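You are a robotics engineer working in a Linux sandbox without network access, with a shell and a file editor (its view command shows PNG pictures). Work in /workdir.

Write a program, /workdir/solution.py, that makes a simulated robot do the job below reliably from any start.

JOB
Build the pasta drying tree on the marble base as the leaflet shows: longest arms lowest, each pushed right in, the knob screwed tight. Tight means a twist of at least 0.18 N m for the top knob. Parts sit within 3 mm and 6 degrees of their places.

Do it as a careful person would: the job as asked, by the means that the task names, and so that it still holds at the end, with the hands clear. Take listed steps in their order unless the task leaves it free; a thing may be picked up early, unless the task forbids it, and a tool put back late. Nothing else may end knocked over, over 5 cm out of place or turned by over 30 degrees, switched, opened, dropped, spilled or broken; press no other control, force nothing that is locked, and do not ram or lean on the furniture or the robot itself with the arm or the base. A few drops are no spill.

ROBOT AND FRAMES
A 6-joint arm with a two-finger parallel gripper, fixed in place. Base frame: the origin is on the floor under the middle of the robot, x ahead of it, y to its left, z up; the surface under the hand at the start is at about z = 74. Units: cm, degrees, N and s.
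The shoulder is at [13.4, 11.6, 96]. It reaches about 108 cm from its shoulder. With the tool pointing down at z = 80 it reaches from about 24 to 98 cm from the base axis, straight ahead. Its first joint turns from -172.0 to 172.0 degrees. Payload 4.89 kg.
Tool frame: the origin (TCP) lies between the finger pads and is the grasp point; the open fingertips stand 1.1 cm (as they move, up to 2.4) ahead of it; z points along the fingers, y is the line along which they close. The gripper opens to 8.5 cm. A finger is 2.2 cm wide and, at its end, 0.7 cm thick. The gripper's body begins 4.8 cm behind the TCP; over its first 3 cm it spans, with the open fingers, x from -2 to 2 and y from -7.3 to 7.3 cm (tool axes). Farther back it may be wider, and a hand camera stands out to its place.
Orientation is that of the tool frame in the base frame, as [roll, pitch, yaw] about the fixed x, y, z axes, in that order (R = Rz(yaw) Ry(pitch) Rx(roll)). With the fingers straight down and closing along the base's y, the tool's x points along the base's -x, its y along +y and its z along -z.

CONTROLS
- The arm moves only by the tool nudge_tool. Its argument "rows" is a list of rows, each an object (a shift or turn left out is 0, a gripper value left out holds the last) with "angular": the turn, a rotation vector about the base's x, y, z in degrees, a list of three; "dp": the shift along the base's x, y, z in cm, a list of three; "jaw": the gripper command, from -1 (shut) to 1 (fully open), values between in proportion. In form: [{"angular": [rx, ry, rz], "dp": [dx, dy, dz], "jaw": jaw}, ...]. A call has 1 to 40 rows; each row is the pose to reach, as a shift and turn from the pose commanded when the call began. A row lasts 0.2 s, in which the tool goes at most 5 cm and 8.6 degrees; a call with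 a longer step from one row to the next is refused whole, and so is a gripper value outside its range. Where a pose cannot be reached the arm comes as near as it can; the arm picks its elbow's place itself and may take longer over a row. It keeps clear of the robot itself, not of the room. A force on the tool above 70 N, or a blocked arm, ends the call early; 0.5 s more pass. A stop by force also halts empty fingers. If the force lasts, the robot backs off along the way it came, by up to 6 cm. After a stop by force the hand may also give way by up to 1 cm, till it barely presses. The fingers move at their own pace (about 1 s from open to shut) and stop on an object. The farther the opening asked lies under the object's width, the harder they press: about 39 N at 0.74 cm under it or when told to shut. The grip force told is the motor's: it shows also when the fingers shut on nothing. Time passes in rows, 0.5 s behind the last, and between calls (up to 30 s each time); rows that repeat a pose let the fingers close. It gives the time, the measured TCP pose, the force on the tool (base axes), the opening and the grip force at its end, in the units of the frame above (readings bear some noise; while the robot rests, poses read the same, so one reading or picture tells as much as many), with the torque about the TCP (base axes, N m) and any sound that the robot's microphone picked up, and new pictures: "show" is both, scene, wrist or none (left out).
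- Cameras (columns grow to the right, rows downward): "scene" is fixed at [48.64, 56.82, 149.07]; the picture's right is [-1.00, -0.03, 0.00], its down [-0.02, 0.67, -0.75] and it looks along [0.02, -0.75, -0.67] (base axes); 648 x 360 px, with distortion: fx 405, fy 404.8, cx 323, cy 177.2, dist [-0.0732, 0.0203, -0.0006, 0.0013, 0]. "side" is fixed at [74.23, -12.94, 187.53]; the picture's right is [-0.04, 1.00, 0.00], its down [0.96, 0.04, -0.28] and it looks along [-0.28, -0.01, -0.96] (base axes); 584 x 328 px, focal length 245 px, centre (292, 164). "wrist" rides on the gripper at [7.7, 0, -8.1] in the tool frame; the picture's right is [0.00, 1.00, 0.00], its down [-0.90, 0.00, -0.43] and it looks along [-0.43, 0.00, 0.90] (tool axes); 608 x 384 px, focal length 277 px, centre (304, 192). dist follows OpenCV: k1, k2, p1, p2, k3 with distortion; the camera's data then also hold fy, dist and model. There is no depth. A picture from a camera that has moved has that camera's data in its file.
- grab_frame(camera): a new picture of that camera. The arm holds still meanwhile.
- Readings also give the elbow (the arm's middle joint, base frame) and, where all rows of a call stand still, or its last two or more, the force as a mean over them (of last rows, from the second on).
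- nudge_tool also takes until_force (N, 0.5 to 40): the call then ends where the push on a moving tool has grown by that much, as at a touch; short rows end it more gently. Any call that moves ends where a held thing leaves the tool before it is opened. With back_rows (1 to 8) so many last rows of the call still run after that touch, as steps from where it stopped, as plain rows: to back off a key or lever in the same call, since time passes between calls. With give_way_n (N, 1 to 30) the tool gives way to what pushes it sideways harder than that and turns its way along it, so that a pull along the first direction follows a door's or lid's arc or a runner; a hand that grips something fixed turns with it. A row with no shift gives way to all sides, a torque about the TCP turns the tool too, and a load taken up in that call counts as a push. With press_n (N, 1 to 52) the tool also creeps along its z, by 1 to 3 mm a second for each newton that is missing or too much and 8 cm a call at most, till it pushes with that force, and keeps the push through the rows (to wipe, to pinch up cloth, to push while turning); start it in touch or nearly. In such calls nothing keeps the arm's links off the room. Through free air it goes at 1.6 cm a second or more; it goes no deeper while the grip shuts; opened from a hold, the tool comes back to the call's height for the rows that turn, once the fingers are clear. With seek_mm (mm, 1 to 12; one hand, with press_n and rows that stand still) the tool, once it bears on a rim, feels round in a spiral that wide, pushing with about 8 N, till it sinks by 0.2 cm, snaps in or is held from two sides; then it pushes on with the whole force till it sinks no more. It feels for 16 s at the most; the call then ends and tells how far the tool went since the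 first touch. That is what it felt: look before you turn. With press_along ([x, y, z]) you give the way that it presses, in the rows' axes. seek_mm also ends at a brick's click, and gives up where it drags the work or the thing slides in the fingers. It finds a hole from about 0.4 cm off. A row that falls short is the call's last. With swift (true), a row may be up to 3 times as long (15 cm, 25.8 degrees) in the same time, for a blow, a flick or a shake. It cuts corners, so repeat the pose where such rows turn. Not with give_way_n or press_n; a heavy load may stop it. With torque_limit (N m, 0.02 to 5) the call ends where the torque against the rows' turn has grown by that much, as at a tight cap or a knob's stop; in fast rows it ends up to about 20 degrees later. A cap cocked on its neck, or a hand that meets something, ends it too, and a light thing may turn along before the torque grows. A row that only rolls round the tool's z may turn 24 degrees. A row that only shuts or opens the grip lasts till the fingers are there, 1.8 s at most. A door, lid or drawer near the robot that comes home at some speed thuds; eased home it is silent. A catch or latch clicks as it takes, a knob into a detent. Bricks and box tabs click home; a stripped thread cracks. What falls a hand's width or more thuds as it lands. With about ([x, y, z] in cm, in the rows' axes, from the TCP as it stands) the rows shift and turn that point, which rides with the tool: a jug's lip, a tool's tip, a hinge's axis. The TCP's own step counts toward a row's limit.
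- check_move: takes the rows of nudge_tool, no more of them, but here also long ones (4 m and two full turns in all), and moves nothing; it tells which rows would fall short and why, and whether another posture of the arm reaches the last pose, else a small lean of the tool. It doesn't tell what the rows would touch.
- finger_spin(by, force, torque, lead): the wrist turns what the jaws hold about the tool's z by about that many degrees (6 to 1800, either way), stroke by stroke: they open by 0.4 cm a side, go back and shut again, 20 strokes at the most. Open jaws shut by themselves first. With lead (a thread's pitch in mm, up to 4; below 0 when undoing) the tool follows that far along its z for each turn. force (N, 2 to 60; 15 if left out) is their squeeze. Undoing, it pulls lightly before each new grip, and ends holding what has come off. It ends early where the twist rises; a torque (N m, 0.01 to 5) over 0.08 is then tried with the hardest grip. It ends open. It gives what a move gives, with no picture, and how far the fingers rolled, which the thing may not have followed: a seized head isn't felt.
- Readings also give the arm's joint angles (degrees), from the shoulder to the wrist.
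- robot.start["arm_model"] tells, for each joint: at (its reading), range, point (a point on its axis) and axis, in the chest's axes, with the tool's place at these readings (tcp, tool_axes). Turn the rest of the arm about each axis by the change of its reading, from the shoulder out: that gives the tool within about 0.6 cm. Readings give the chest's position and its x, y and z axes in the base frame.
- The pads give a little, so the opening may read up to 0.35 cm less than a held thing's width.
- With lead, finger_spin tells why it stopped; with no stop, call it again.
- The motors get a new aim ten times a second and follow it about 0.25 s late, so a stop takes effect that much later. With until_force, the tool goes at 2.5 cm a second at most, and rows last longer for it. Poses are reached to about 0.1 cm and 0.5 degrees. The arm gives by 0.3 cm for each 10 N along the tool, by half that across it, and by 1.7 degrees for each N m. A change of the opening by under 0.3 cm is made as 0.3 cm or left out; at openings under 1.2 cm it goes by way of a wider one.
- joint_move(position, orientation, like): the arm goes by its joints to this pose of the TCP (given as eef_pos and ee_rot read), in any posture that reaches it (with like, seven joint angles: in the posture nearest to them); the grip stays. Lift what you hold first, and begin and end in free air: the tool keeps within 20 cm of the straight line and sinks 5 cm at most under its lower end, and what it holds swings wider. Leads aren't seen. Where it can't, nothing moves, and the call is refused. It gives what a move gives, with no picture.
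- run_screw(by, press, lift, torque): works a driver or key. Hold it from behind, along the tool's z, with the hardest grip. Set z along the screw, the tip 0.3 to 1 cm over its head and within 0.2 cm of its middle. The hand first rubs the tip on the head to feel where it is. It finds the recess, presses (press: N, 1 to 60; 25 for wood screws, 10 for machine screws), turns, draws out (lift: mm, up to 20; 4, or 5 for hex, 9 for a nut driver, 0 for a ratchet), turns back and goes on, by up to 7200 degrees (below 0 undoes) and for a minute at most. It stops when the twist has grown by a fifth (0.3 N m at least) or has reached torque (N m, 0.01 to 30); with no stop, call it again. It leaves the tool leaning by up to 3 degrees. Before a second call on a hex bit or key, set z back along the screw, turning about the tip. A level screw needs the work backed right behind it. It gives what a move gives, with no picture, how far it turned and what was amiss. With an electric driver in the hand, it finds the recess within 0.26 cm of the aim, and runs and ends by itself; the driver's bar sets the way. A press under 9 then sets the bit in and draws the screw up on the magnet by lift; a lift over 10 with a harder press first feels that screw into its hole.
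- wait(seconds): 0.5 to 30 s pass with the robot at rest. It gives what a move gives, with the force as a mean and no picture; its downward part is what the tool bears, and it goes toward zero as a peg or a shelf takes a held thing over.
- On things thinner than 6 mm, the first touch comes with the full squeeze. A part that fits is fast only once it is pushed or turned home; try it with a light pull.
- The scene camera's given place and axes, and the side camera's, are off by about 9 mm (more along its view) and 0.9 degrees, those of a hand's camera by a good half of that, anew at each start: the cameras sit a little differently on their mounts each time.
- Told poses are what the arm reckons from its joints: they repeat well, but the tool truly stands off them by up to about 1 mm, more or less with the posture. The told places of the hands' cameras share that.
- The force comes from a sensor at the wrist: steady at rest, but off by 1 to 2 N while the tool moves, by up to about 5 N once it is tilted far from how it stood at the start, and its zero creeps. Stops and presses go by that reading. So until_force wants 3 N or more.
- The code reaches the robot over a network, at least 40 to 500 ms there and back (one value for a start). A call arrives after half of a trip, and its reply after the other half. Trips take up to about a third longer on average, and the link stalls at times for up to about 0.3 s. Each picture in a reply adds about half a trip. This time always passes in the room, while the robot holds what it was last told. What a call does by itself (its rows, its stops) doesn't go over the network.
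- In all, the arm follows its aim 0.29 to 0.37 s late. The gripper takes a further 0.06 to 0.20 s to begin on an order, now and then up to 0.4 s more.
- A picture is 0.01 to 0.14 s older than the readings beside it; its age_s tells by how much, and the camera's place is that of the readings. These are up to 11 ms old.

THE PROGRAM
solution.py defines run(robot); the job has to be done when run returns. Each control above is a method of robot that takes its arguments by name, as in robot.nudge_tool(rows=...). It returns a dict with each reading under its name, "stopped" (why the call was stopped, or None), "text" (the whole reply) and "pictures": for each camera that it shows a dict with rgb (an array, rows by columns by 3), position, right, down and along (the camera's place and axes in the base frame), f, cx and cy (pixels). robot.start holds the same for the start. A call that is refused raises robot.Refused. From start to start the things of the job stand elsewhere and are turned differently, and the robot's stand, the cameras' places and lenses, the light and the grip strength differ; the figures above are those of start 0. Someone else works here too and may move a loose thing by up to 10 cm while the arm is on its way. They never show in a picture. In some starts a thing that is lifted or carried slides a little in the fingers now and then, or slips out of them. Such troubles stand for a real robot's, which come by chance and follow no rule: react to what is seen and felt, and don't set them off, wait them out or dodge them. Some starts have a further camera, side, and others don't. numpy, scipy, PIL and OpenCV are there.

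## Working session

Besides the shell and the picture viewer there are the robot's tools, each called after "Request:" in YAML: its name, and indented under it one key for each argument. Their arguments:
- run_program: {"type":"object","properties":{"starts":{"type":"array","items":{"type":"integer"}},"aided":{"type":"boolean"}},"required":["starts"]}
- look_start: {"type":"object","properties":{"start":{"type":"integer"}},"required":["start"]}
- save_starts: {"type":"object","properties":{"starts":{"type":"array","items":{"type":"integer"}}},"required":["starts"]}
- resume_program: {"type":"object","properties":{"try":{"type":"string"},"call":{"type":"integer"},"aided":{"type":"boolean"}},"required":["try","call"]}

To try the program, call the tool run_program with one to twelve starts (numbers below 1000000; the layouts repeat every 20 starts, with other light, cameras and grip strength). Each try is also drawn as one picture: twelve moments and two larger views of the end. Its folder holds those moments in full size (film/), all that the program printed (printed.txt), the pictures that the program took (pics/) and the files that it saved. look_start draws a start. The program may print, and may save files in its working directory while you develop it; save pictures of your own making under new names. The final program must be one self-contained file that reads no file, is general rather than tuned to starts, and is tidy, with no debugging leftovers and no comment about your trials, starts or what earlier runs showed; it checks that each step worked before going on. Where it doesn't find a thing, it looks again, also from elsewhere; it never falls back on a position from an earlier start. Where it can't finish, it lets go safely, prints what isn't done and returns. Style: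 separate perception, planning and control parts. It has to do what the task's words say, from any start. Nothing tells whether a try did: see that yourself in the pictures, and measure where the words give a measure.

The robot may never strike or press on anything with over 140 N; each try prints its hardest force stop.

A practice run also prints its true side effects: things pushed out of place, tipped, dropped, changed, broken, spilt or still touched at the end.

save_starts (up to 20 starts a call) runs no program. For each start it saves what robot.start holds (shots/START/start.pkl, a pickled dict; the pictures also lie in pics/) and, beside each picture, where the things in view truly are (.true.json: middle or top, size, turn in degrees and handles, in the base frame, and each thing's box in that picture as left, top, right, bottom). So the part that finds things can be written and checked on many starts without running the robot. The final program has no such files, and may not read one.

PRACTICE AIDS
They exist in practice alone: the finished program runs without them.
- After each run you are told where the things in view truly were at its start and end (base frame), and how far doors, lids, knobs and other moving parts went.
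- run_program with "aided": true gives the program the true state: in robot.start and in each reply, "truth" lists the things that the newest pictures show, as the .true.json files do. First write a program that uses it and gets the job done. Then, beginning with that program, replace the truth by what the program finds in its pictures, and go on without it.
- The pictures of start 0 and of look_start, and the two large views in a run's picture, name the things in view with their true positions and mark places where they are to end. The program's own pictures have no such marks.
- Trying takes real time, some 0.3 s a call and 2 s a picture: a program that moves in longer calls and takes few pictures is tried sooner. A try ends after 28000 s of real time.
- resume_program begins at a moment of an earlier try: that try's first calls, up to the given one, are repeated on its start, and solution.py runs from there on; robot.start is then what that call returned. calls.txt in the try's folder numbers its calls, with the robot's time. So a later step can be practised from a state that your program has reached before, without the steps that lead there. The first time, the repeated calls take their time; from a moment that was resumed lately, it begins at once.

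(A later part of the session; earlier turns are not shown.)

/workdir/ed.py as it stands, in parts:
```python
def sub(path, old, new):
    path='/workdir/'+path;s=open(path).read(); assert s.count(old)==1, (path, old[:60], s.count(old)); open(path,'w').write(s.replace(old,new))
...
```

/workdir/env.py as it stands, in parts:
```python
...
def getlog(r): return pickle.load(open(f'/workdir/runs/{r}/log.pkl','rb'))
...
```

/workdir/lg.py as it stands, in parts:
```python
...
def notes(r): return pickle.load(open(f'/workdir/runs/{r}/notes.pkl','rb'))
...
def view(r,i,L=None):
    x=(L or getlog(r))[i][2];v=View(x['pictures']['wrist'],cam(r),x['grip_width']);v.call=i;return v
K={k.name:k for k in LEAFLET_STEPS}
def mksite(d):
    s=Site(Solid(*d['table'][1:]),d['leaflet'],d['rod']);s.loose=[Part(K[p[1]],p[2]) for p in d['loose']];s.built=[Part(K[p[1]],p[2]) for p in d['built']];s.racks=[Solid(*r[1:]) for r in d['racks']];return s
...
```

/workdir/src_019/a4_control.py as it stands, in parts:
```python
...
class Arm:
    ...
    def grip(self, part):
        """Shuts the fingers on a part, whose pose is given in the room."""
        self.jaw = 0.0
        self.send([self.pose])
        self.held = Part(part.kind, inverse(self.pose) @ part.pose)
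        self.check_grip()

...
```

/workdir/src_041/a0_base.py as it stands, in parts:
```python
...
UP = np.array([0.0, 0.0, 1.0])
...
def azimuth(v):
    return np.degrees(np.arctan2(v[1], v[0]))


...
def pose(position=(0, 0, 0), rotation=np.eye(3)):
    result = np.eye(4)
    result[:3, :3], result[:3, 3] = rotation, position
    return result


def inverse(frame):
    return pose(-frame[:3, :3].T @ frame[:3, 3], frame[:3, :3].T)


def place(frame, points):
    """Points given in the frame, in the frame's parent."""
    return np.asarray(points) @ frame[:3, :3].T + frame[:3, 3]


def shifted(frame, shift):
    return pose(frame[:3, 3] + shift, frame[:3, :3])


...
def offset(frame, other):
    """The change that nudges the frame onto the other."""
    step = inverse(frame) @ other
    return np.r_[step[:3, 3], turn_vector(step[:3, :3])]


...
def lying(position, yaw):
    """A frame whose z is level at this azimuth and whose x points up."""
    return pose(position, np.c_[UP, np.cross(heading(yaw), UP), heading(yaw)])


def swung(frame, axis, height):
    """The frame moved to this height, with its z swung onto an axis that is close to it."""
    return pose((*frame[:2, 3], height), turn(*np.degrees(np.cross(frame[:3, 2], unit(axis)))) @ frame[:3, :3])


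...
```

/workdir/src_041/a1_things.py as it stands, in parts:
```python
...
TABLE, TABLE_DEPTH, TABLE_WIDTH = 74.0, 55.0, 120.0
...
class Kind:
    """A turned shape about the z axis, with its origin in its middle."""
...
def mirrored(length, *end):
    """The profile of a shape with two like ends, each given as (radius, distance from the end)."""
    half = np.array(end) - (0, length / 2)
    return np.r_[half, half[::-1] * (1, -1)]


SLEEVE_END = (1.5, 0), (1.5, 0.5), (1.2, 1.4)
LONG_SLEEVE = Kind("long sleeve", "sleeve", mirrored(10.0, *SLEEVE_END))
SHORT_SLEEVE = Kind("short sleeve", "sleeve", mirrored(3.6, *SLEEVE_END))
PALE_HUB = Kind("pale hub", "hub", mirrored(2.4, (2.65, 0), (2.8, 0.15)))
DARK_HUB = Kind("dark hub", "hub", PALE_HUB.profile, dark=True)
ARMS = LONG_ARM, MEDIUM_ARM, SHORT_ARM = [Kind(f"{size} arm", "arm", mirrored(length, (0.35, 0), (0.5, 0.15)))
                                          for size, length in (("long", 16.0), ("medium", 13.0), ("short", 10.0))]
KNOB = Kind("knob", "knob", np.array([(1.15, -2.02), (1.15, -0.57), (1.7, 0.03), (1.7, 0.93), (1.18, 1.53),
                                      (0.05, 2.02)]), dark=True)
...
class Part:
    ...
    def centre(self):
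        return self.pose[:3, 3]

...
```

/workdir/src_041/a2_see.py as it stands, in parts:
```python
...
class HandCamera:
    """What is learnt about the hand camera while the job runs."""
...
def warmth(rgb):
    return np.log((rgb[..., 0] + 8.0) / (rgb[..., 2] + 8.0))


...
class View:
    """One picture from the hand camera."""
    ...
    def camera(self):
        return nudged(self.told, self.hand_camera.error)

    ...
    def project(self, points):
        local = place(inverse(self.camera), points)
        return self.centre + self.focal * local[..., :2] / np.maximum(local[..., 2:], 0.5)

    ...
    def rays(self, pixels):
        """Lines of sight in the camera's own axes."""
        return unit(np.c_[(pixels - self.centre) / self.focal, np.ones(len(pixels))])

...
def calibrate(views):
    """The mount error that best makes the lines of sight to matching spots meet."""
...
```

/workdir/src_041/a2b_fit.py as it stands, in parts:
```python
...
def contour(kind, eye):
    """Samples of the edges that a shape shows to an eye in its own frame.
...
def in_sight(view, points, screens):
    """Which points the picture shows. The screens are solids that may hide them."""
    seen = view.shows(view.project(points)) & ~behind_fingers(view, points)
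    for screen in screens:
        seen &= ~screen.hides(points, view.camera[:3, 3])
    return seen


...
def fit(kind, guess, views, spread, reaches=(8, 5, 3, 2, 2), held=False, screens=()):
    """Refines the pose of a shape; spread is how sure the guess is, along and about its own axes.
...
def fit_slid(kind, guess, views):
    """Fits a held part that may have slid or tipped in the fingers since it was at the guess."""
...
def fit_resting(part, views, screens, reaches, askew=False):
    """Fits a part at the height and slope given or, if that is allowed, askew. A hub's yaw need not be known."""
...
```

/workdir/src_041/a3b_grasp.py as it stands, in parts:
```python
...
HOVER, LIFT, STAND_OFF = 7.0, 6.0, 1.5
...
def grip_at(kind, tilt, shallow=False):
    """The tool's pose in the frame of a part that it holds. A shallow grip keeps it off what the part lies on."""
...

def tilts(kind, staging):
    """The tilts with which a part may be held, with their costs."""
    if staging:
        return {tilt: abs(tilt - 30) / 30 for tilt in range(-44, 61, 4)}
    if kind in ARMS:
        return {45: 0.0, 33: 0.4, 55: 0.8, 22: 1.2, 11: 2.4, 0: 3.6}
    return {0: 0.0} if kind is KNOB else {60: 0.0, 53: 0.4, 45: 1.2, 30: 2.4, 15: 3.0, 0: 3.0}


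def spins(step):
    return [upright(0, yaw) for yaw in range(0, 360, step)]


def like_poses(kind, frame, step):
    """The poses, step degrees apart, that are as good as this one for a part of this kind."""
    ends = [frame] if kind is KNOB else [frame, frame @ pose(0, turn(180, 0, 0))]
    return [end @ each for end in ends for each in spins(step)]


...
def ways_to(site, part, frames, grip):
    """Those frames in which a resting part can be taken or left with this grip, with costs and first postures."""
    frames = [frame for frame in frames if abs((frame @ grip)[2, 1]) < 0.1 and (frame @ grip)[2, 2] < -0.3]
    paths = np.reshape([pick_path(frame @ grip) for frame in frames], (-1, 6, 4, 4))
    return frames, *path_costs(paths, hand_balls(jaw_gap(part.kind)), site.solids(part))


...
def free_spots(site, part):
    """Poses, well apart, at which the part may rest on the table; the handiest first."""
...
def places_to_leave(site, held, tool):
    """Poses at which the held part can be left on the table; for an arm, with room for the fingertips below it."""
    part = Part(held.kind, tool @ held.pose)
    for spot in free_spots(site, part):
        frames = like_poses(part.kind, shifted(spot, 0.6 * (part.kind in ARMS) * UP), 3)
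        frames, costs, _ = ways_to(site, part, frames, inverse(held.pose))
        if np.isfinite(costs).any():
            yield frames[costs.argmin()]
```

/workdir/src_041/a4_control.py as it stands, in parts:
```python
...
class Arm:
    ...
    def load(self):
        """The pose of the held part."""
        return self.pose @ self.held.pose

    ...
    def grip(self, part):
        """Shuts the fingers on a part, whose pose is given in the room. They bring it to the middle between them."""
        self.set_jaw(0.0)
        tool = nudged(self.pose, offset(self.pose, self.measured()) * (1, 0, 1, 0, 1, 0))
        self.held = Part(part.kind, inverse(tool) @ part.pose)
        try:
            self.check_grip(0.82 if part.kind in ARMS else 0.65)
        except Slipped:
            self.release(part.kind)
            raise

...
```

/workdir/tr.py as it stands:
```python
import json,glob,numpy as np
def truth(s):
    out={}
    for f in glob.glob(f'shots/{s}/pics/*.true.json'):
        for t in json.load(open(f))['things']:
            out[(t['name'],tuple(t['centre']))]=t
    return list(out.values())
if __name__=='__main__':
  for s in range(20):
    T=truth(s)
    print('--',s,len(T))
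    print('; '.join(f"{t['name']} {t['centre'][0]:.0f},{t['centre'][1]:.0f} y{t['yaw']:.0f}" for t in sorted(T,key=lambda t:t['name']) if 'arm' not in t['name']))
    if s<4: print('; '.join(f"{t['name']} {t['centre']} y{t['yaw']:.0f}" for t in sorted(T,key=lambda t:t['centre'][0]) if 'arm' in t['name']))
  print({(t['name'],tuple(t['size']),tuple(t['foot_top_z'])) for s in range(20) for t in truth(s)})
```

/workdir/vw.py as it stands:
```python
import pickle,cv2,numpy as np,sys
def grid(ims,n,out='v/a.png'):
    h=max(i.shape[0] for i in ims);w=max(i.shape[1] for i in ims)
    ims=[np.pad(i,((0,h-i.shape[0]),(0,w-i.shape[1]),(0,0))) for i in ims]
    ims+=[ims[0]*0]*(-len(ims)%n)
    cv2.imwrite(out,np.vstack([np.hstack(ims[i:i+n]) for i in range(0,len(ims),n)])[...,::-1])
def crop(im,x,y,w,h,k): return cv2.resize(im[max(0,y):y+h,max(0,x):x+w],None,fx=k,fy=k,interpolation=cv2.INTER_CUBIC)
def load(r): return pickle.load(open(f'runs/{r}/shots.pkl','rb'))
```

```bash
cd /workdir; python - <<'E'
import cv2,numpy as np
ids=[265,267,276,278,301,303,313,315,321]
ims=[cv2.resize(cv2.imread(f'runs/041_start1065/pics/{i}_wrist.png'),(456,288)) for i in ids]
for im,i in zip(ims,ids): cv2.putText(im,str(i),(4,16),0,0.6,(0,255,0),2)
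cv2.imwrite('v/a.png',np.vstack([np.hstack(ims[i:i+3]) for i in range(0,9,3)]))
E
cat > t65.py <<'E'
from env import *
import json,glob
def pv(run,i,hc,w):
    f=f'/workdir/runs/{run}/pics/{i:03d}_wrist';j=json.load(open(f+'.json'));j['rgb']=cv2.cvtColor(cv2.imread(f+'.png'),cv2.COLOR_BGR2RGB);return View(j,hc,w)
if __name__=='__main__':
    run='041_start1065';hc=HandCamera()
    vs=[pv(run,i,hc,8.53) for i in (4,6,9,11,15,18,20,23,27,30,33,35,38,40)]
    hc.cast=float(np.median([warmth(v.smooth[60:230:4,200:400:4]) for v in vs[:8]]));hc.error=calibrate(vs);print(hc)
    pickle.dump((hc.error,hc.cast),open('/tmp/hc1065.pkl','wb'))
    vv=[pv(run,i,hc,5) for i in (514,516)]
    best=None
    for yaw in range(0,180,15):
      g=lying((56.5,-50,75.5),yaw)
      # locate by ray
      c=vv[1].camera;r=c[:3,:3]@vv[1].rays(np.array([[295,196.]]))[0];p=c[:3,3]+r*(75.5-c[2,3])/r[2]
      f=fit_resting(Part(SHORT_SLEEVE,lying(p,yaw)),vv,[],(10,6,4,2,2),askew=True)
      if best is None or f.overall>best.overall: best=f
    print(best.pose,best.support)
    tool=vv[1].tool@pose(HOVER*UP);g=inverse(tool)@best.pose;print(g)
    v=pv(run,522,hc,3.45)
    for gg in (g,):
        k=fit(SHORT_SLEEVE,gg,[v],(0.2,0.2,0.01,0.3,0.3,6),(5,3,2,2),held=True);print(offset(gg,k.pose),k.support)
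        k=fit_slid(SHORT_SLEEVE,gg,[v]);print(offset(gg,k.pose),k.support)
    im=cv2.resize(v.rgb[...,::-1],None,fx=3,fy=3)
    fr=v.tool@g;s=contour(SHORT_SLEEVE,place(inverse(fr),v.camera[:3,3]));P=place(fr,s[:,:3]);ok=in_sight(v,P,[])
    for p,o in zip(v.project(P),ok): cv2.circle(im,tuple(int(x) for x in p*3+1),2,(0,255,0) if o else (0,0,255),-1)
    cv2.imwrite('v/b.png',im[550:1050,600:1250]);pickle.dump(g,open('/tmp/g1065.pkl','wb'))
E
cat env.py; python t65.py
```

```text
import glob,pickle,time,sys,os
for f in sorted(glob.glob('/workdir/src/a*.py')): exec(compile(open(f).read(),f,'exec'))
from vw import grid,crop
from tr import truth
np.set_printoptions(precision=3,suppress=True,linewidth=170)
def getlog(r): return pickle.load(open(f'/workdir/runs/{r}/log.pkl','rb'))
def views(r,mount=None):
    mount=mount or HandCamera()
    return [View(x['pictures']['wrist'],mount,x['grip_width']) for n,k,x in getlog(r)[1:] if 'wrist' in (x.get('pictures') or {})]
ST=[0,1,2,4,5,7,10,11,13,15,16,18]
def cviews(s):
    r=f'014_start{s}';m=HandCamera();V=views(r,m);f=f'/workdir/runs/{r}/mount.npy'
    if not os.path.exists(f): np.save(f,calibrate(V[:16]))
    m.error=np.load(f);m.cast=float(np.median([warmth(v.smooth[60:230:4,200:400:4]) for v in V[:8]]));return V
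class Zoom:
    def __init__(s,v,c,w,h,k,gain=1):
        s.x,s.y,s.k=int(c[0]-w/2),int(c[1]-h/2),k
        im=cv2.getRectSubPix(v.rgb,(w,h),(s.x+(w-1)/2,s.y+(h-1)/2))
        if gain!=1: im=np.uint8(255*(im/255)**(1/gain))
        s.im=cv2.resize(im,None,fx=k,fy=k,interpolation=cv2.INTER_CUBIC)
    def xy(s,p): return np.int32(((np.array(p)-(s.x,s.y)+.5)*s.k-.5)*16)
    def dots(s,P,col=(0,255,0),r=1):
        for p in np.reshape(P,(-1,2)): cv2.circle(s.im,tuple(map(int,s.xy(p))),int(r*16),col,-1,cv2.LINE_AA,4)
    def line(s,P,col=(0,255,0),closed=False): cv2.polylines(s.im,[s.xy(P)],closed,col,1,cv2.LINE_AA,4)
    def text(s,t): cv2.putText(s.im,str(t),(3,16),0,.5,(255,0,255),1,cv2.LINE_AA)

def draw(z,v,kind,frame,held=False):
    if held: frame=v.tool@frame
    S=contour(kind,place(inverse(frame),v.camera[:3,3]));P=place(frame,S[:,:3]);h=behind_fingers(v,P)
    for k,c in enumerate(((0,255,0),(0,255,255),(255,0,0))): z.dots(v.project(P[(S[:,9]==k)&~h]),c)
def oldviews(r,s=0):
    from vw import load
    m=cviews(s)[0].hand_camera
    return [View(p,m,p['grip_width']) for p in load(r)]
HandCamera(error=array([ 0.408, -0.236,  0.082,  0.38 ,  0.523, -0.478]), cast=0.07202890515327454)
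[[  0.004  -0.102   0.995  60.281]
 [ -0.     -0.995  -0.102 -53.113]
 [  1.     -0.     -0.004  75.563]
 [  0.      0.      0.      1.   ]] [  nan 0.918   nan]
[[ 0.641 -0.758  0.117 -0.399]
 [ 0.005  0.157  0.988  0.023]
 [-0.767 -0.633  0.105  1.8  ]
 [ 0.     0.     0.     1.   ]]
[-0.016 -0.151 -0.    -0.018  0.001  0.   ] [ nan 0.25  nan]
[ 0.009 -0.129  0.108 -0.024 -0.004  0.   ] [ nan 0.29  nan]
```

View /workdir/v/a.png

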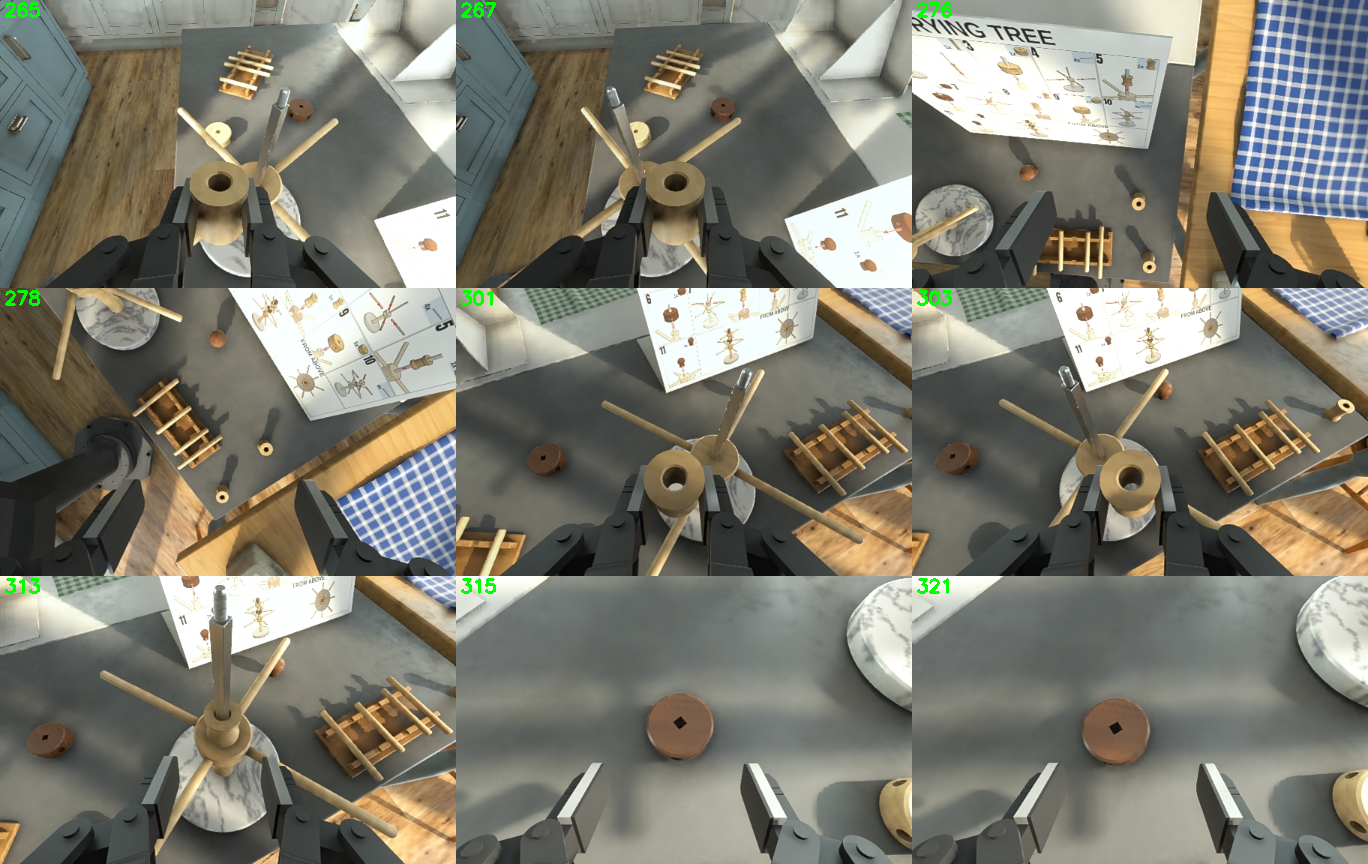

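View /workdir/v/b.png

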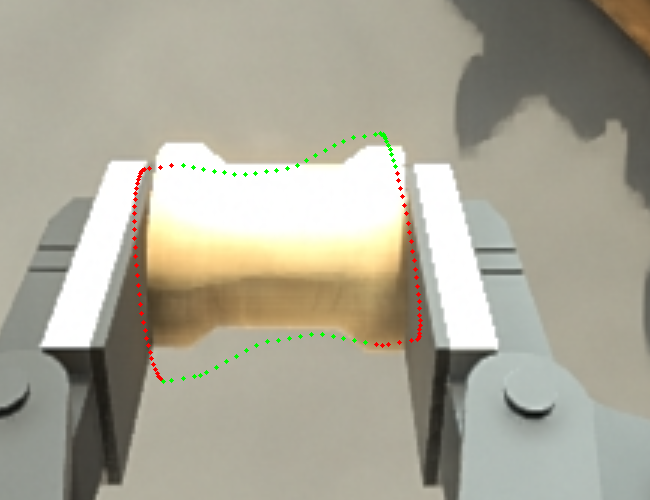

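```bash
cd /workdir; for s in 1064 1068 1070; do echo $s; ls runs/041_start$s/pics | grep wrist.png | sed 's/_wrist.png//g' | awk '{n=$1+0; if (n-p>3) printf "%d(+%d) ", n, n-p; p=n} END {print ""}'; done
```

```text
1064
4(+4) 15(+4) 27(+4) 45(+5) 52(+7) 62(+10) 69(+7) 79(+10) 86(+7) 100(+12) 110(+7) 123(+11) 134(+7) 143(+7) 154(+6) 163(+6) 174(+6) 183(+7) 194(+6) 203(+7) 212(+7) 224(+10) 233(+7) 245(+10) 255(+6) 264(+7) 274(+6) 317(+41) 328(+6) 344(+14) 355(+7) 370(+13) 378(+6) 390(+10) 398(+6) 409(+9) 420(+7) 443(+21) 454(+6) 498(+42) 509(+7) 548(+37) 584(+34) 594(+6) 618(+22) 655(+34) 664(+7) 678(+12) 
1068
5(+5) 17(+4) 46(+6) 55(+9) 64(+9) 71(+7) 82(+4) 94(+5) 101(+7) 110(+9) 116(+6) 130(+11) 134(+4) 141(+7) 153(+10) 164(+7) 173(+7) 184(+7) 192(+6) 203(+6) 212(+7) 222(+6) 231(+6) 236(+5) 243(+7) 255(+10) 264(+7) 275(+9) 286(+6) 294(+6) 305(+6) 314(+7) 324(+6) 333(+7) 344(+6) 353(+7) 361(+6) 372(+9) 380(+6) 392(+10) 402(+6) 417(+13) 427(+6) 435(+6) 446(+6) 454(+6) 464(+6) 473(+6) 481(+6) 504(+21) 
1070
5(+5) 17(+4) 45(+5) 53(+8) 62(+9) 69(+7) 85(+14) 89(+4) 97(+8) 110(+11) 115(+5) 124(+7) 133(+7) 144(+6) 153(+6) 165(+7) 173(+6) 184(+6) 193(+7) 202(+7) 214(+10) 223(+7) 235(+10) 246(+7) 254(+6) 265(+6) 274(+7) 284(+6) 293(+7) 307(+9) 315(+6) 324(+7) 334(+8) 338(+4) 347(+9) 374(+7) 395(+4) 404(+9) 416(+4) 432(+8) 443(+9) 453(+6) 468(+12) 478(+6) 487(+7) 498(+6) 506(+6) 517(+6) 525(+6) 533(+6) 561(+6) 584(+21) 
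```

```bash
cd /workdir; cat > mont.py <<'E'
import cv2,numpy as np,sys,glob
run,out,a,b=sys.argv[1],sys.argv[2],int(sys.argv[3]),int(sys.argv[4])
ids=[int(f.split('/')[-1][:3]) for f in sorted(glob.glob(f'runs/{run}/pics/*_wrist.png'))]
ids=[i for i in ids if a<=i<=b] if len(sys.argv)==5 else [int(x) for x in sys.argv[3:]]
ims=[cv2.resize(cv2.imread(f'runs/{run}/pics/{i:03d}_wrist.png'),(380,240),interpolation=cv2.INTER_AREA) for i in ids]
for im,i in zip(ims,ids): cv2.putText(im,str(i),(4,16),0,0.6,(0,255,0),2)
while len(ims)%4: ims.append(ims[0]*0)
cv2.imwrite(f'v/{out}.png',np.vstack([np.hstack(ims[i:i+4]) for i in range(0,len(ims),4)]))
E
ls runs/041_start1070/pics | grep wrist.png | sed 's/_wrist.png//g' | awk '$1>315 && $1<450' | tr '\n' ' '; echo;  ls runs/041_start1068/pics | grep wrist.png | sed 's/_wrist.png//g' | awk '$1>60 && $1<120' | tr '\n' ' '
python mont.py 041_start1070 a 334 338 347 349 351 353 367 374 376 378 395 404 406 416 424 432 434 443 445 447
python mont.py 041_start1064 b 274 276 317 420 422 443 454 456 498 509 511 548 550 584 618 621 655 664 666 678
```

```text
317 324 326 334 338 347 349 351 353 356 359 361 363 365 367 374 376 378 380 382 385 387 389 391 395 404 406 408 410 412 416 418 420 422 424 432 434 443 445 447 
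064 071 073 076 078 082 084 087 089 094 101 110 116 119 
```

View /workdir/v/b.png

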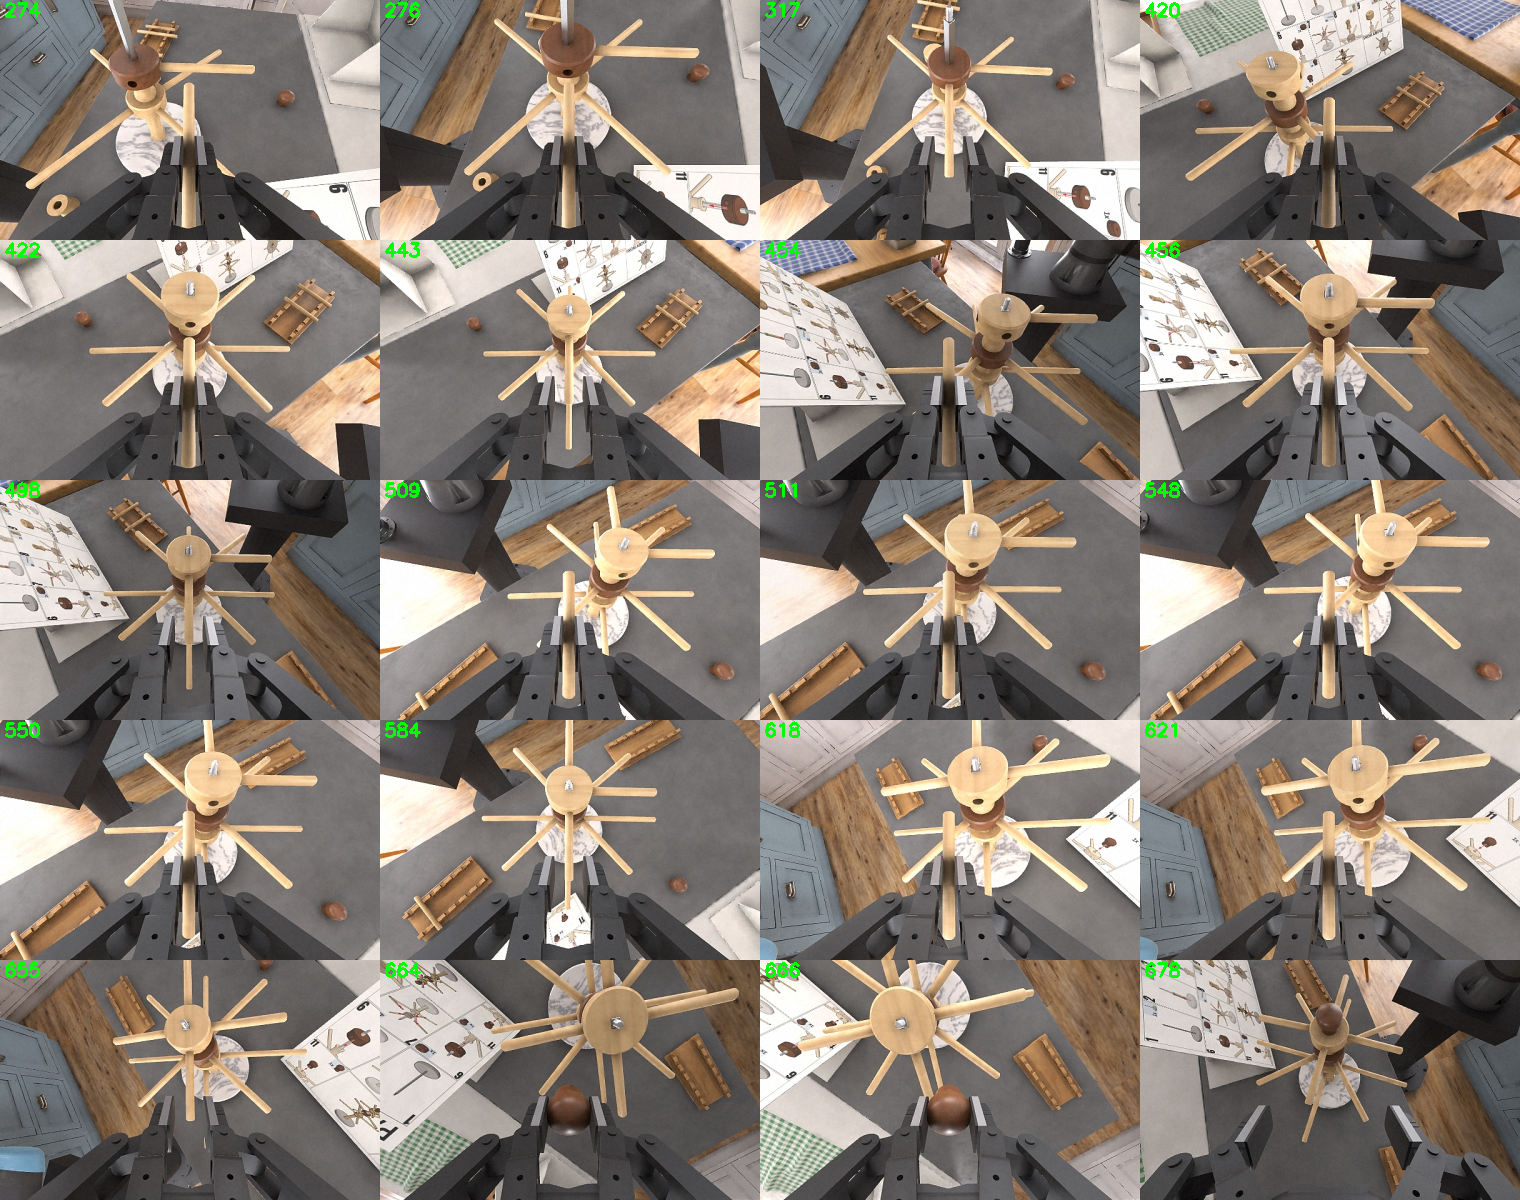

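```bash
cd /workdir; python mont.py 041_start1070 a 324 326 334 338 347 349 353 367 374 376 391 395 404 406 424 432 434 443 445 447;  python mont.py 041_start1068 b 55 64 71 73 76 94 101 110; python -c "
import json
for s in range(1064,1076): print(s, json.load(open(f'runs/041_start{s}/pics/000_wrist.json'))['f'], end='; ')"
```

```text
1064 276.9; 1065 276.9; 1066 276.9; 1067 276.9; 1068 276.9; 1069 276.9; 1070 276.9; 1071 276.9; 1072 276.9; 1073 276.9; 1074 276.9; 1075 276.9; 
```

View /workdir/v/a.png

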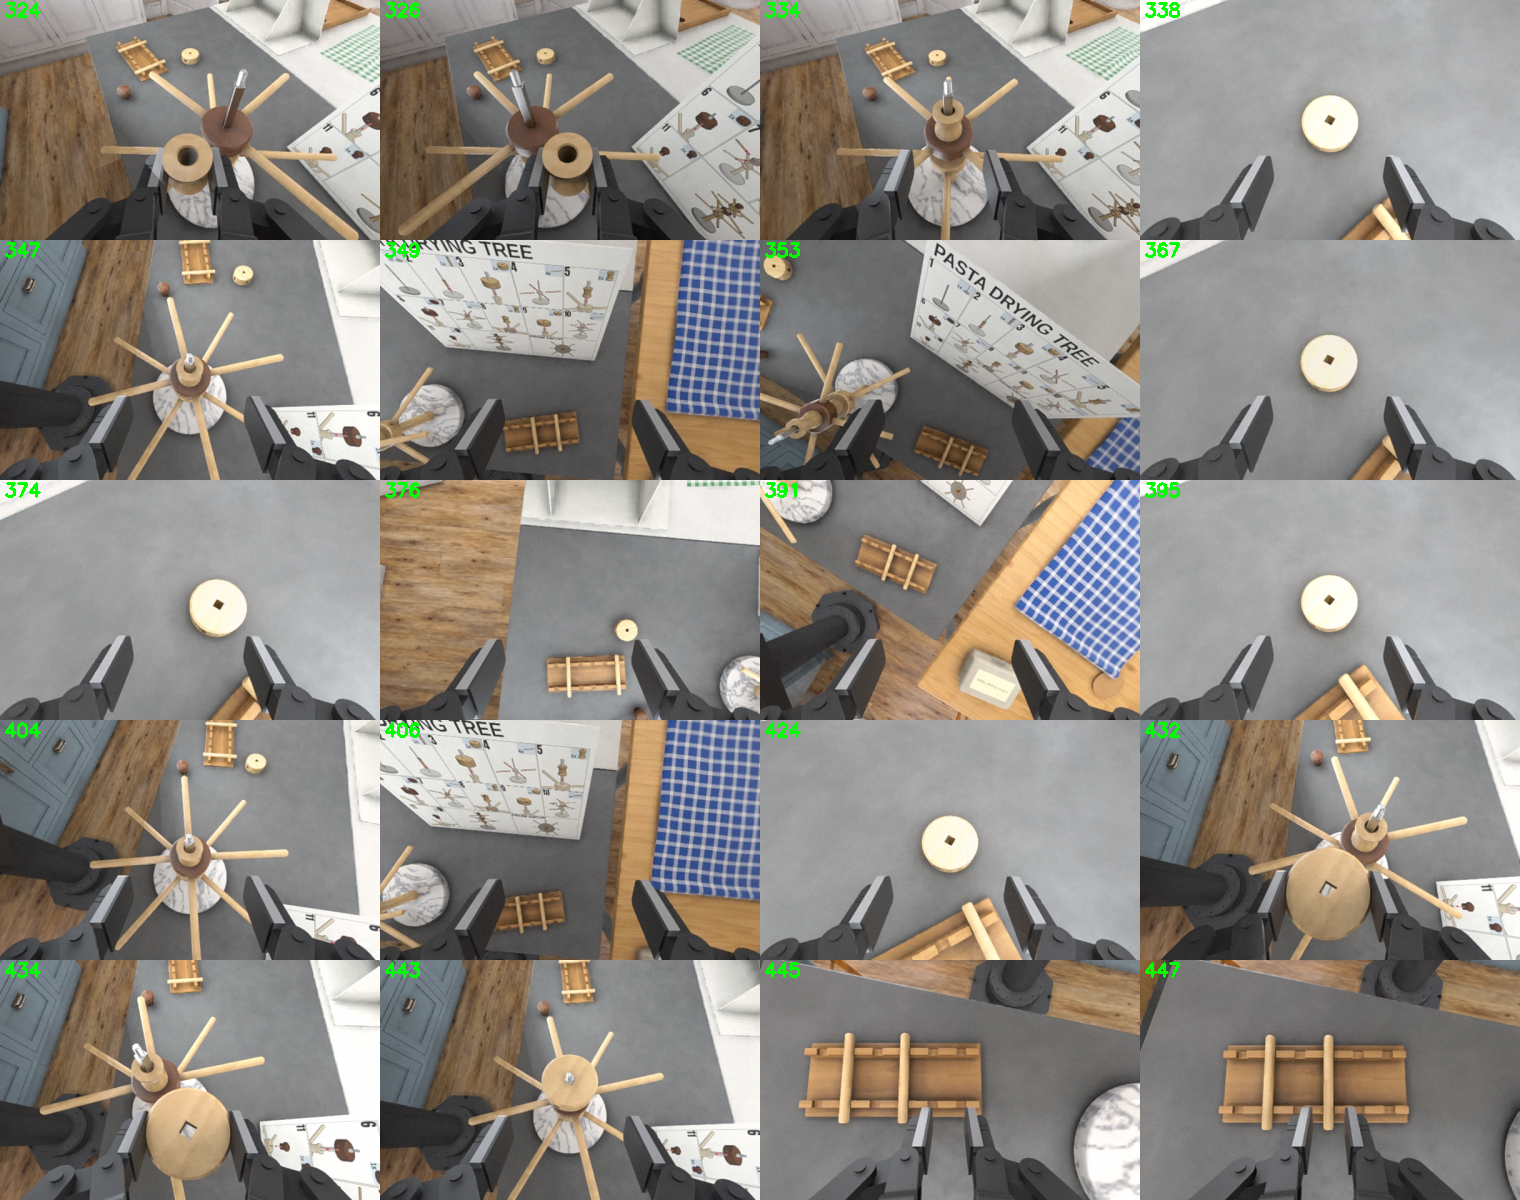

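View /workdir/v/b.png

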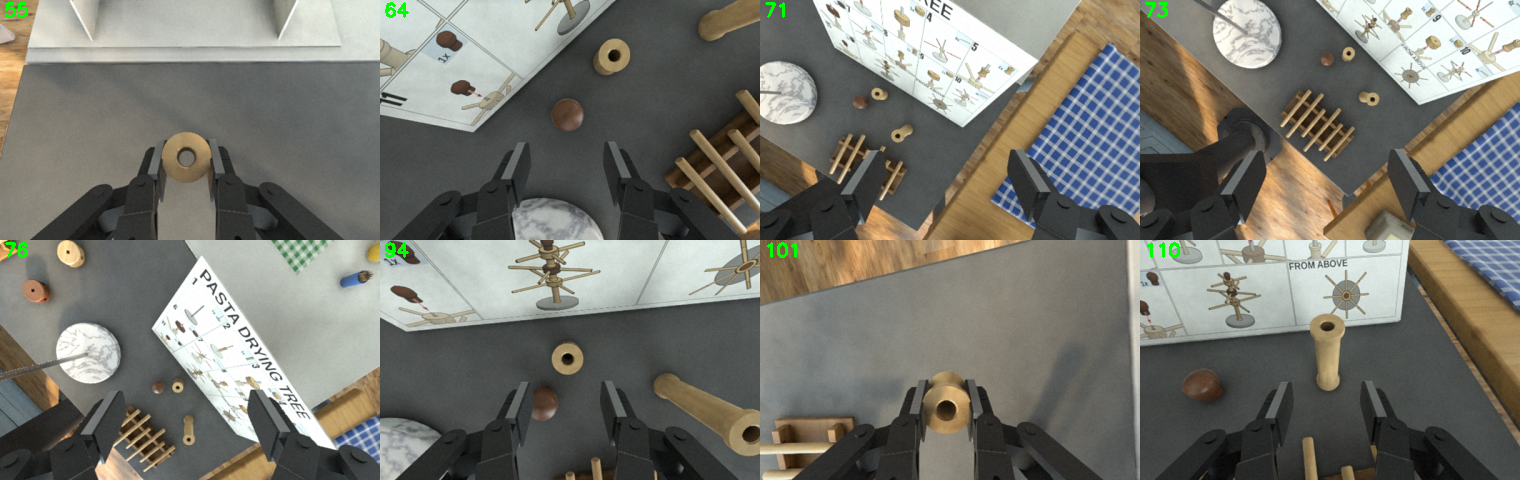

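```bash
cd /workdir
cat > t66.py <<'E'
from t65 import *
for run in ('041_start1064','041_start1067','041_start1071'):
    ids=[int(f.split('/')[-1][:3]) for f in sorted(glob.glob(f'runs/{run}/pics/*_wrist.png'))][1:]
    hc=HandCamera();vs=[pv(run,i,hc,8.53) for i in ids]
    print(run,ids[:16])
    print(calibrate(vs[:8]));print(calibrate(vs[:14]));print(calibrate(vs[:14]+vs[14::3]))
E
time python t66.py
python - <<'E'
from t65 import *
hc=HandCamera(*pickle.load(open('/tmp/hc1065.pkl','rb')));g=pickle.load(open('/tmp/g1065.pkl','rb'))
v=pv('041_start1065',522,hc,3.45)
gs=swung(g,(0,1,0),g[2,3])
for prof in (1.4,1.1,0.9):
    kind=Kind('short sleeve','sleeve',mirrored(3.6,(1.5,0),(1.5,.5),(1.2,prof)))
    k=fit_slid(kind,gs,[v]);print(prof,offset(gs,k.pose),k.support)
E
```

```text
041_start1064 [4, 6, 9, 11, 15, 18, 20, 23, 27, 30, 33, 35, 38, 40, 45, 52]
[ 0.043  0.178 -0.118  0.456  0.249  0.119]
[ 0.038  0.433 -1.699  0.425  0.244  0.103]
[ 0.072  0.441 -1.724  0.42   0.262  0.046]
041_start1067 [5, 7, 10, 13, 17, 20, 22, 25, 28, 30, 33, 35, 38, 40, 45, 52]
[-0.142 -0.032 -0.51   0.035  0.238 -0.86 ]
[-0.143 -0.136 -0.028  0.038  0.238 -0.856]
[-0.157 -0.185  0.004  0.013  0.23  -0.826]
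041_start1071 [5, 8, 10, 13, 17, 20, 22, 25, 28, 30, 33, 35, 38, 40, 45, 47]
[ 0.255 -0.128 -0.365 -0.448 -0.575  0.   ]
[ 0.265 -0.094 -0.603 -0.443 -0.577  0.007]
[ 0.243 -0.076 -0.589 -0.422 -0.581  0.036]
1.4 [-0.229 -0.161  0.051 -0.024  0.002  0.005] [  nan 0.628   nan]
1.1 [-0.231 -0.159  0.007 -0.008 -0.001  0.005] [  nan 0.857   nan]
0.9 [-0.24  -0.156  0.029 -0.086  0.     0.005] [nan  1. nan]
real	0m21.192s
user	0m32.097s
sys	0m1.711s
```

```bash
cd /workdir; grep -n "profile" src/*.py | cut -c1-150; cat > t67.py <<'E'
from lg import *
res={}
for s in range(1052,1064):
    r=f'039_start{s}';L=getlog(r)
    for c,name,args,out in notes(r):
        if name in('fit_held','fit_resting') :
            a=args[0]
            kn=a[0] if name=='fit_held' else a[0][1]
            if 'sleeve' not in kn or out is None: continue
            vs=[view(r,v[1],L) for v in (a[2] if name=='fit_held' else a[1])]
            g=out if name=='fit_held' else out[1]
            for prof in (0.9,1.1,1.4,1.8):
                kind=Kind(kn,'sleeve',mirrored(K[kn].length,(1.5,0),(1.5,.5),(1.2,prof)))
                f=fit(kind,g,vs,(.2,.2,.2,.3,.3,6) if name=='fit_held' else (.5,.5,.05,.1,.1,10),(3,2,2),held=name=='fit_held')
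                res.setdefault((name,kn,prof),[]).append(np.r_[f.outer,np.abs(offset(g,f.pose)[:3])])
for k,v in res.items(): print(k,len(v),np.mean(v,0),np.min(v,0)[0].round(2))
E
time python t67.py
```

```text
src/a1_things.py:21:    profile: np.ndarray  # (radius, z) from bottom to top
src/a1_things.py:26:        return 2 * self.profile[-1, 1]
src/a1_things.py:30:        return self.profile[:, 0].max()
src/a1_things.py:43:    """The profile of a shape with two like ends, each given as (radius, distance from the end)."""
src/a1_things.py:52:DARK_HUB = Kind("dark hub", "hub", PALE_HUB.profile, dark=True)
src/a2b_fit.py:13:    (radii, levels), steps = kind.profile.T, np.diff(kind.profile, axis=0)
src/a2b_fit.py:28:    for (radius, level), step, normal in zip(kind.profile, steps, normals[1:]):
('fit_resting', 'long sleeve', 0.9) 12 [0.89  0.007 0.008 0.015] 0.77
('fit_resting', 'long sleeve', 1.1) 12 [0.933 0.007 0.008 0.015] 0.8
('fit_resting', 'long sleeve', 1.4) 12 [0.944 0.008 0.009 0.016] 0.81
('fit_resting', 'long sleeve', 1.8) 12 [0.958 0.008 0.009 0.014] 0.82
('fit_held', 'long sleeve', 0.9) 12 [0.804 0.002 0.003 0.003] 0.71
('fit_held', 'long sleeve', 1.1) 12 [0.811 0.002 0.003 0.003] 0.72
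('fit_held', 'long sleeve', 1.4) 12 [0.821 0.002 0.003 0.004] 0.7
('fit_held', 'long sleeve', 1.8) 12 [0.859 0.002 0.003 0.004] 0.73
('fit_resting', 'short sleeve', 0.9) 24 [0.826 0.002 0.002 0.005] 0.79
('fit_resting', 'short sleeve', 1.1) 24 [0.844 0.002 0.002 0.005] 0.78
('fit_resting', 'short sleeve', 1.4) 24 [0.874 0.002 0.002 0.005] 0.78
('fit_resting', 'short sleeve', 1.8) 24 [0.889 0.002 0.002 0.005] 0.8
('fit_held', 'short sleeve', 0.9) 24 [0.804 0.006 0.001 0.02 ] 0.47
('fit_held', 'short sleeve', 1.1) 24 [0.804 0.006 0.001 0.02 ] 0.47
('fit_held', 'short sleeve', 1.4) 24 [0.804 0.006 0.001 0.02 ] 0.47
('fit_held', 'short sleeve', 1.8) 24 [0.805 0.006 0.001 0.019] 0.54/workdir/src/a0_base.py:35: RuntimeWarning: invalid value encountered in divide
  return np.asarray(v, float) / np.linalg.norm(v, axis=-1, keepdims=True)

real	0m4.570s
user	0m4.073s
sys	0m0.625s
```

```bash
cd /workdir; head -16 src/a0_base.py; python - <<'E'
from ed import *
sub(T,'''SLEEVE_END = (1.5, 0), (1.5, 0.5), (1.2, 1.4)
LONG_SLEEVE = Kind("long sleeve", "sleeve", mirrored(10.0, *SLEEVE_END))
SHORT_SLEEVE = Kind("short sleeve", "sleeve", mirrored(3.6, *SLEEVE_END))
''','''LONG_SLEEVE = Kind("long sleeve", "sleeve", mirrored(10.0, (1.5, 0), (1.5, 0.5), (1.2, 1.4)))
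SHORT_SLEEVE = Kind("short sleeve", "sleeve", mirrored(3.6, (1.5, 0), (1.5, 0.5), (1.2, 0.9)))
''')
sub(G,'''def tilts(kind, staging):''','''def squared(frame):
    """A part's pose in the tool frame once the pads have shut on it: midway between them, along or across them."""
    axis = frame[:3, 2] * ((0, 1, 0) if abs(frame[1, 2]) > 0.7 else (1, 0, 1))
    return shifted(swung(frame, axis, frame[2, 3]), (0, -frame[1, 3], 0))


def tilts(kind, staging):''')
sub(A,'''        """Shuts the fingers on a part, whose pose is given in the room. They bring it to the middle between them."""''','''        """Shuts the fingers on a part, whose pose is given in the room."""''')
sub(A,'''Part(part.kind, inverse(tool) @ part.pose)''','''Part(part.kind, squared(inverse(tool) @ part.pose))''')
sub(G,'''    """Poses at which the held part can be left on the table; for an arm, with room for the fingertips below it."""
    part = Part(held.kind, tool @ held.pose)
    for spot in free_spots(site, part):
        frames = like_poses(part.kind, shifted(spot, 0.6 * (part.kind in ARMS) * UP), 3)
        frames, costs, _ = ways_to(site, part, frames, inverse(held.pose))
''','''    """Poses at which the held part can be left on the table: standing if the grip allows it, else on its side.

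    An arm is left with room for the fingertips below it."""
    kind, part = held.kind, Part(held.kind, tool @ held.pose)
    standing = (like_poses(kind, spot, 3) for spot in free_spots(site, part) if kind not in ARMS)
    on_its_side = ([lying((*spot[:2, 3], TABLE + max(kind.radius, 1.1)), yaw) @ each for each in spins(3)
                    for yaw in azimuth(spot[:3, 2]) + np.arange(0, 360, 180 if kind in ARMS else 45)]
                   for spot in free_spots(site, part))
    for frames in chain(standing, on_its_side):
        frames, costs, _ = ways_to(site, part, frames, inverse(held.pose))
''')
E
grep -n "itertools" src/*.py
```

```text
"""Builds the pasta drying tree on its marble base.

The hand camera surveys the table. Then, in the leaflet's order, each part is looked at again,
gripped, measured in the hand against the rod or its socket, and put in under a force limit.
Sections: geometry, things, perception, planning, control, job. Units: cm, degrees, N.
"""
from collections import namedtuple
from contextlib import suppress
from dataclasses import dataclass
from functools import cached_property, partial
from itertools import islice, product

import cv2
import numpy as np
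from scipy.optimize import least_squares
from scipy.spatial.transform import Rotation
src/a0_base.py:11:from itertools import islice, product
```

```bash
cd /workdir; sed -i 's/^from itertools import islice, product/from itertools import chain, islice, product/' src/a0_base.py; cat > t68.py <<'E'
from lg import *
r='038_start1045';N=notes(r)
x=[x for x in N if x[1]=='>step' and x[2][0]=='short sleeve'][-1]
site=mksite(x[3]['site']);tool=x[3]['pose'];print([(p.kind.name,p.centre.round(1)) for p in site.loose])
g=pickle.load(open('/tmp/g1065.pkl','rb'));print(squared(g))
site.loose=[p for p in site.loose if p.kind is not SHORT_SLEEVE]
cases={'ends':Part(SHORT_SLEEVE,squared(g)),'knob ends':Part(KNOB,squared(g))}
for kind in (SHORT_SLEEVE,LONG_SLEEVE,KNOB,PALE_HUB,LONG_ARM,SHORT_ARM):
    for tilt in (0,45,60,90,120) if kind not in ARMS else (0,45):
        cases[f'{kind.name} {tilt}']=Part(kind,inverse(grip_at(kind,tilt)))
for k,h in cases.items():
    t=time.time();f=next(places_to_leave(site,h,tool),None)
    print(k,None if f is None else (f[:3,3].round(1),f[2,2].round(2),(f@inverse(h.pose))[2,:3].round(2)),round(time.time()-t,1))
E
python t68.py
```

```text
[('pale hub', array([ 71.8, -19.3,  75.3])), ('short arm', array([ 87.2, -12.8,  76.1])), ('knob', array([ 59.3, -56.2,  76. ])), ('short arm', array([99.5, -9.2, 76.1])), ('short arm', array([ 40.2, -49.2,  76.1])), ('short arm', array([ 35.8, -53.9,  76.1])), ('short sleeve', array([ 23.6, -63. ,  75.8]))]
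[[ 0.641 -0.768  0.    -0.399]
 [ 0.     0.001  1.     0.   ]
 [-0.768 -0.641  0.     1.8  ]
 [ 0.     0.     0.     1.   ]]
ends (array([ 37.8, -71.5,  75.5]), np.float64(0.0), array([ 0.01,  0.  , -1.  ])) 0.4
knob ends (array([ 37.8, -71.5,  75.7]), np.float64(0.0), array([ 0.01,  0.  , -1.  ])) 0.3
short sleeve 0 (array([ 37.8, -71.5,  75.8]), np.float64(1.0), array([ 0.,  0., -1.])) 0.0
short sleeve 45 (array([ 37.8, -71.5,  75.8]), np.float64(1.0), array([ 0.71,  0.  , -0.71])) 0.0
short sleeve 60 (array([ 37.8, -71.5,  75.8]), np.float64(1.0), array([ 0.87,  0.  , -0.5 ])) 0.0
short sleeve 90 (array([ 37.8, -71.5,  75.5]), np.float64(0.0), array([-0.,  0., -1.])) 0.3
short sleeve 120 (array([ 37.8, -71.5,  75.5]), np.float64(0.0), array([ 0.5 ,  0.  , -0.87])) 1.7
long sleeve 0 (array([ 37.8, -71.5,  79. ]), np.float64(1.0), array([ 0.,  0., -1.])) 0.0
long sleeve 45 (array([ 37.8, -71.5,  79. ]), np.float64(1.0), array([ 0.71,  0.  , -0.71])) 0.0
long sleeve 60 (array([ 37.8, -71.5,  79. ]), np.float64(1.0), array([ 0.87,  0.  , -0.5 ])) 0.0
long sleeve 90 (array([ 37.8, -71.5,  75.5]), np.float64(0.0), array([-0.,  0., -1.])) 0.3
long sleeve 120 (array([ 37.8, -71.5,  79. ]), np.float64(-1.0), array([-0.87, -0.  , -0.5 ])) 0.0
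knob 0 (array([ 37.8, -71.5,  76. ]), np.float64(1.0), array([ 0.,  0., -1.])) 0.0
knob 45 (array([ 37.8, -71.5,  76. ]), np.float64(1.0), array([ 0.71,  0.  , -0.71])) 0.0
knob 60 (array([ 37.8, -71.5,  76. ]), np.float64(1.0), array([ 0.87,  0.  , -0.5 ])) 0.0
knob 90 (array([ 37.8, -71.5,  75.7]), np.float64(0.0), array([-0.,  0., -1.])) 0.2
knob 120 (array([ 37.8, -71.5,  75.7]), np.float64(0.0), array([ 0.5 ,  0.  , -0.87])) 0.2
pale hub 0 (array([ 37.8, -71.5,  75.2]), np.float64(1.0), array([ 0.,  0., -1.])) 0.0
pale hub 45 (array([ 37.8, -71.5,  75.2]), np.float64(1.0), array([ 0.71,  0.  , -0.71])) 0.1
pale hub 60 (array([ 37.8, -71.5,  75.2]), np.float64(1.0), array([ 0.87,  0.  , -0.5 ])) 0.0
pale hub 90 (array([ 37.8, -71.5,  76.8]), np.float64(0.0), array([-0.  ,  0.05, -1.  ])) 0.2
pale hub 120 (array([ 37.8, -71.5,  76.8]), np.float64(0.0), array([ 0.5 ,  0.  , -0.87])) 1.4
long arm 0 (array([ 43.4, -65.8,  75.1]), np.float64(0.0), array([ 0.,  0., -1.])) 0.3
long arm 45 (array([ 43.4, -65.8,  75.1]), np.float64(0.0), array([ 0.71,  0.  , -0.71])) 0.3
short arm 0 (array([ 42. , -67.2,  75.1]), np.float64(0.0), array([ 0.,  0., -1.])) 0.3
short arm 45 (array([ 42. , -67.2,  75.1]), np.float64(0.0), array([ 0.71,  0.  , -0.71])) 0.3
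```

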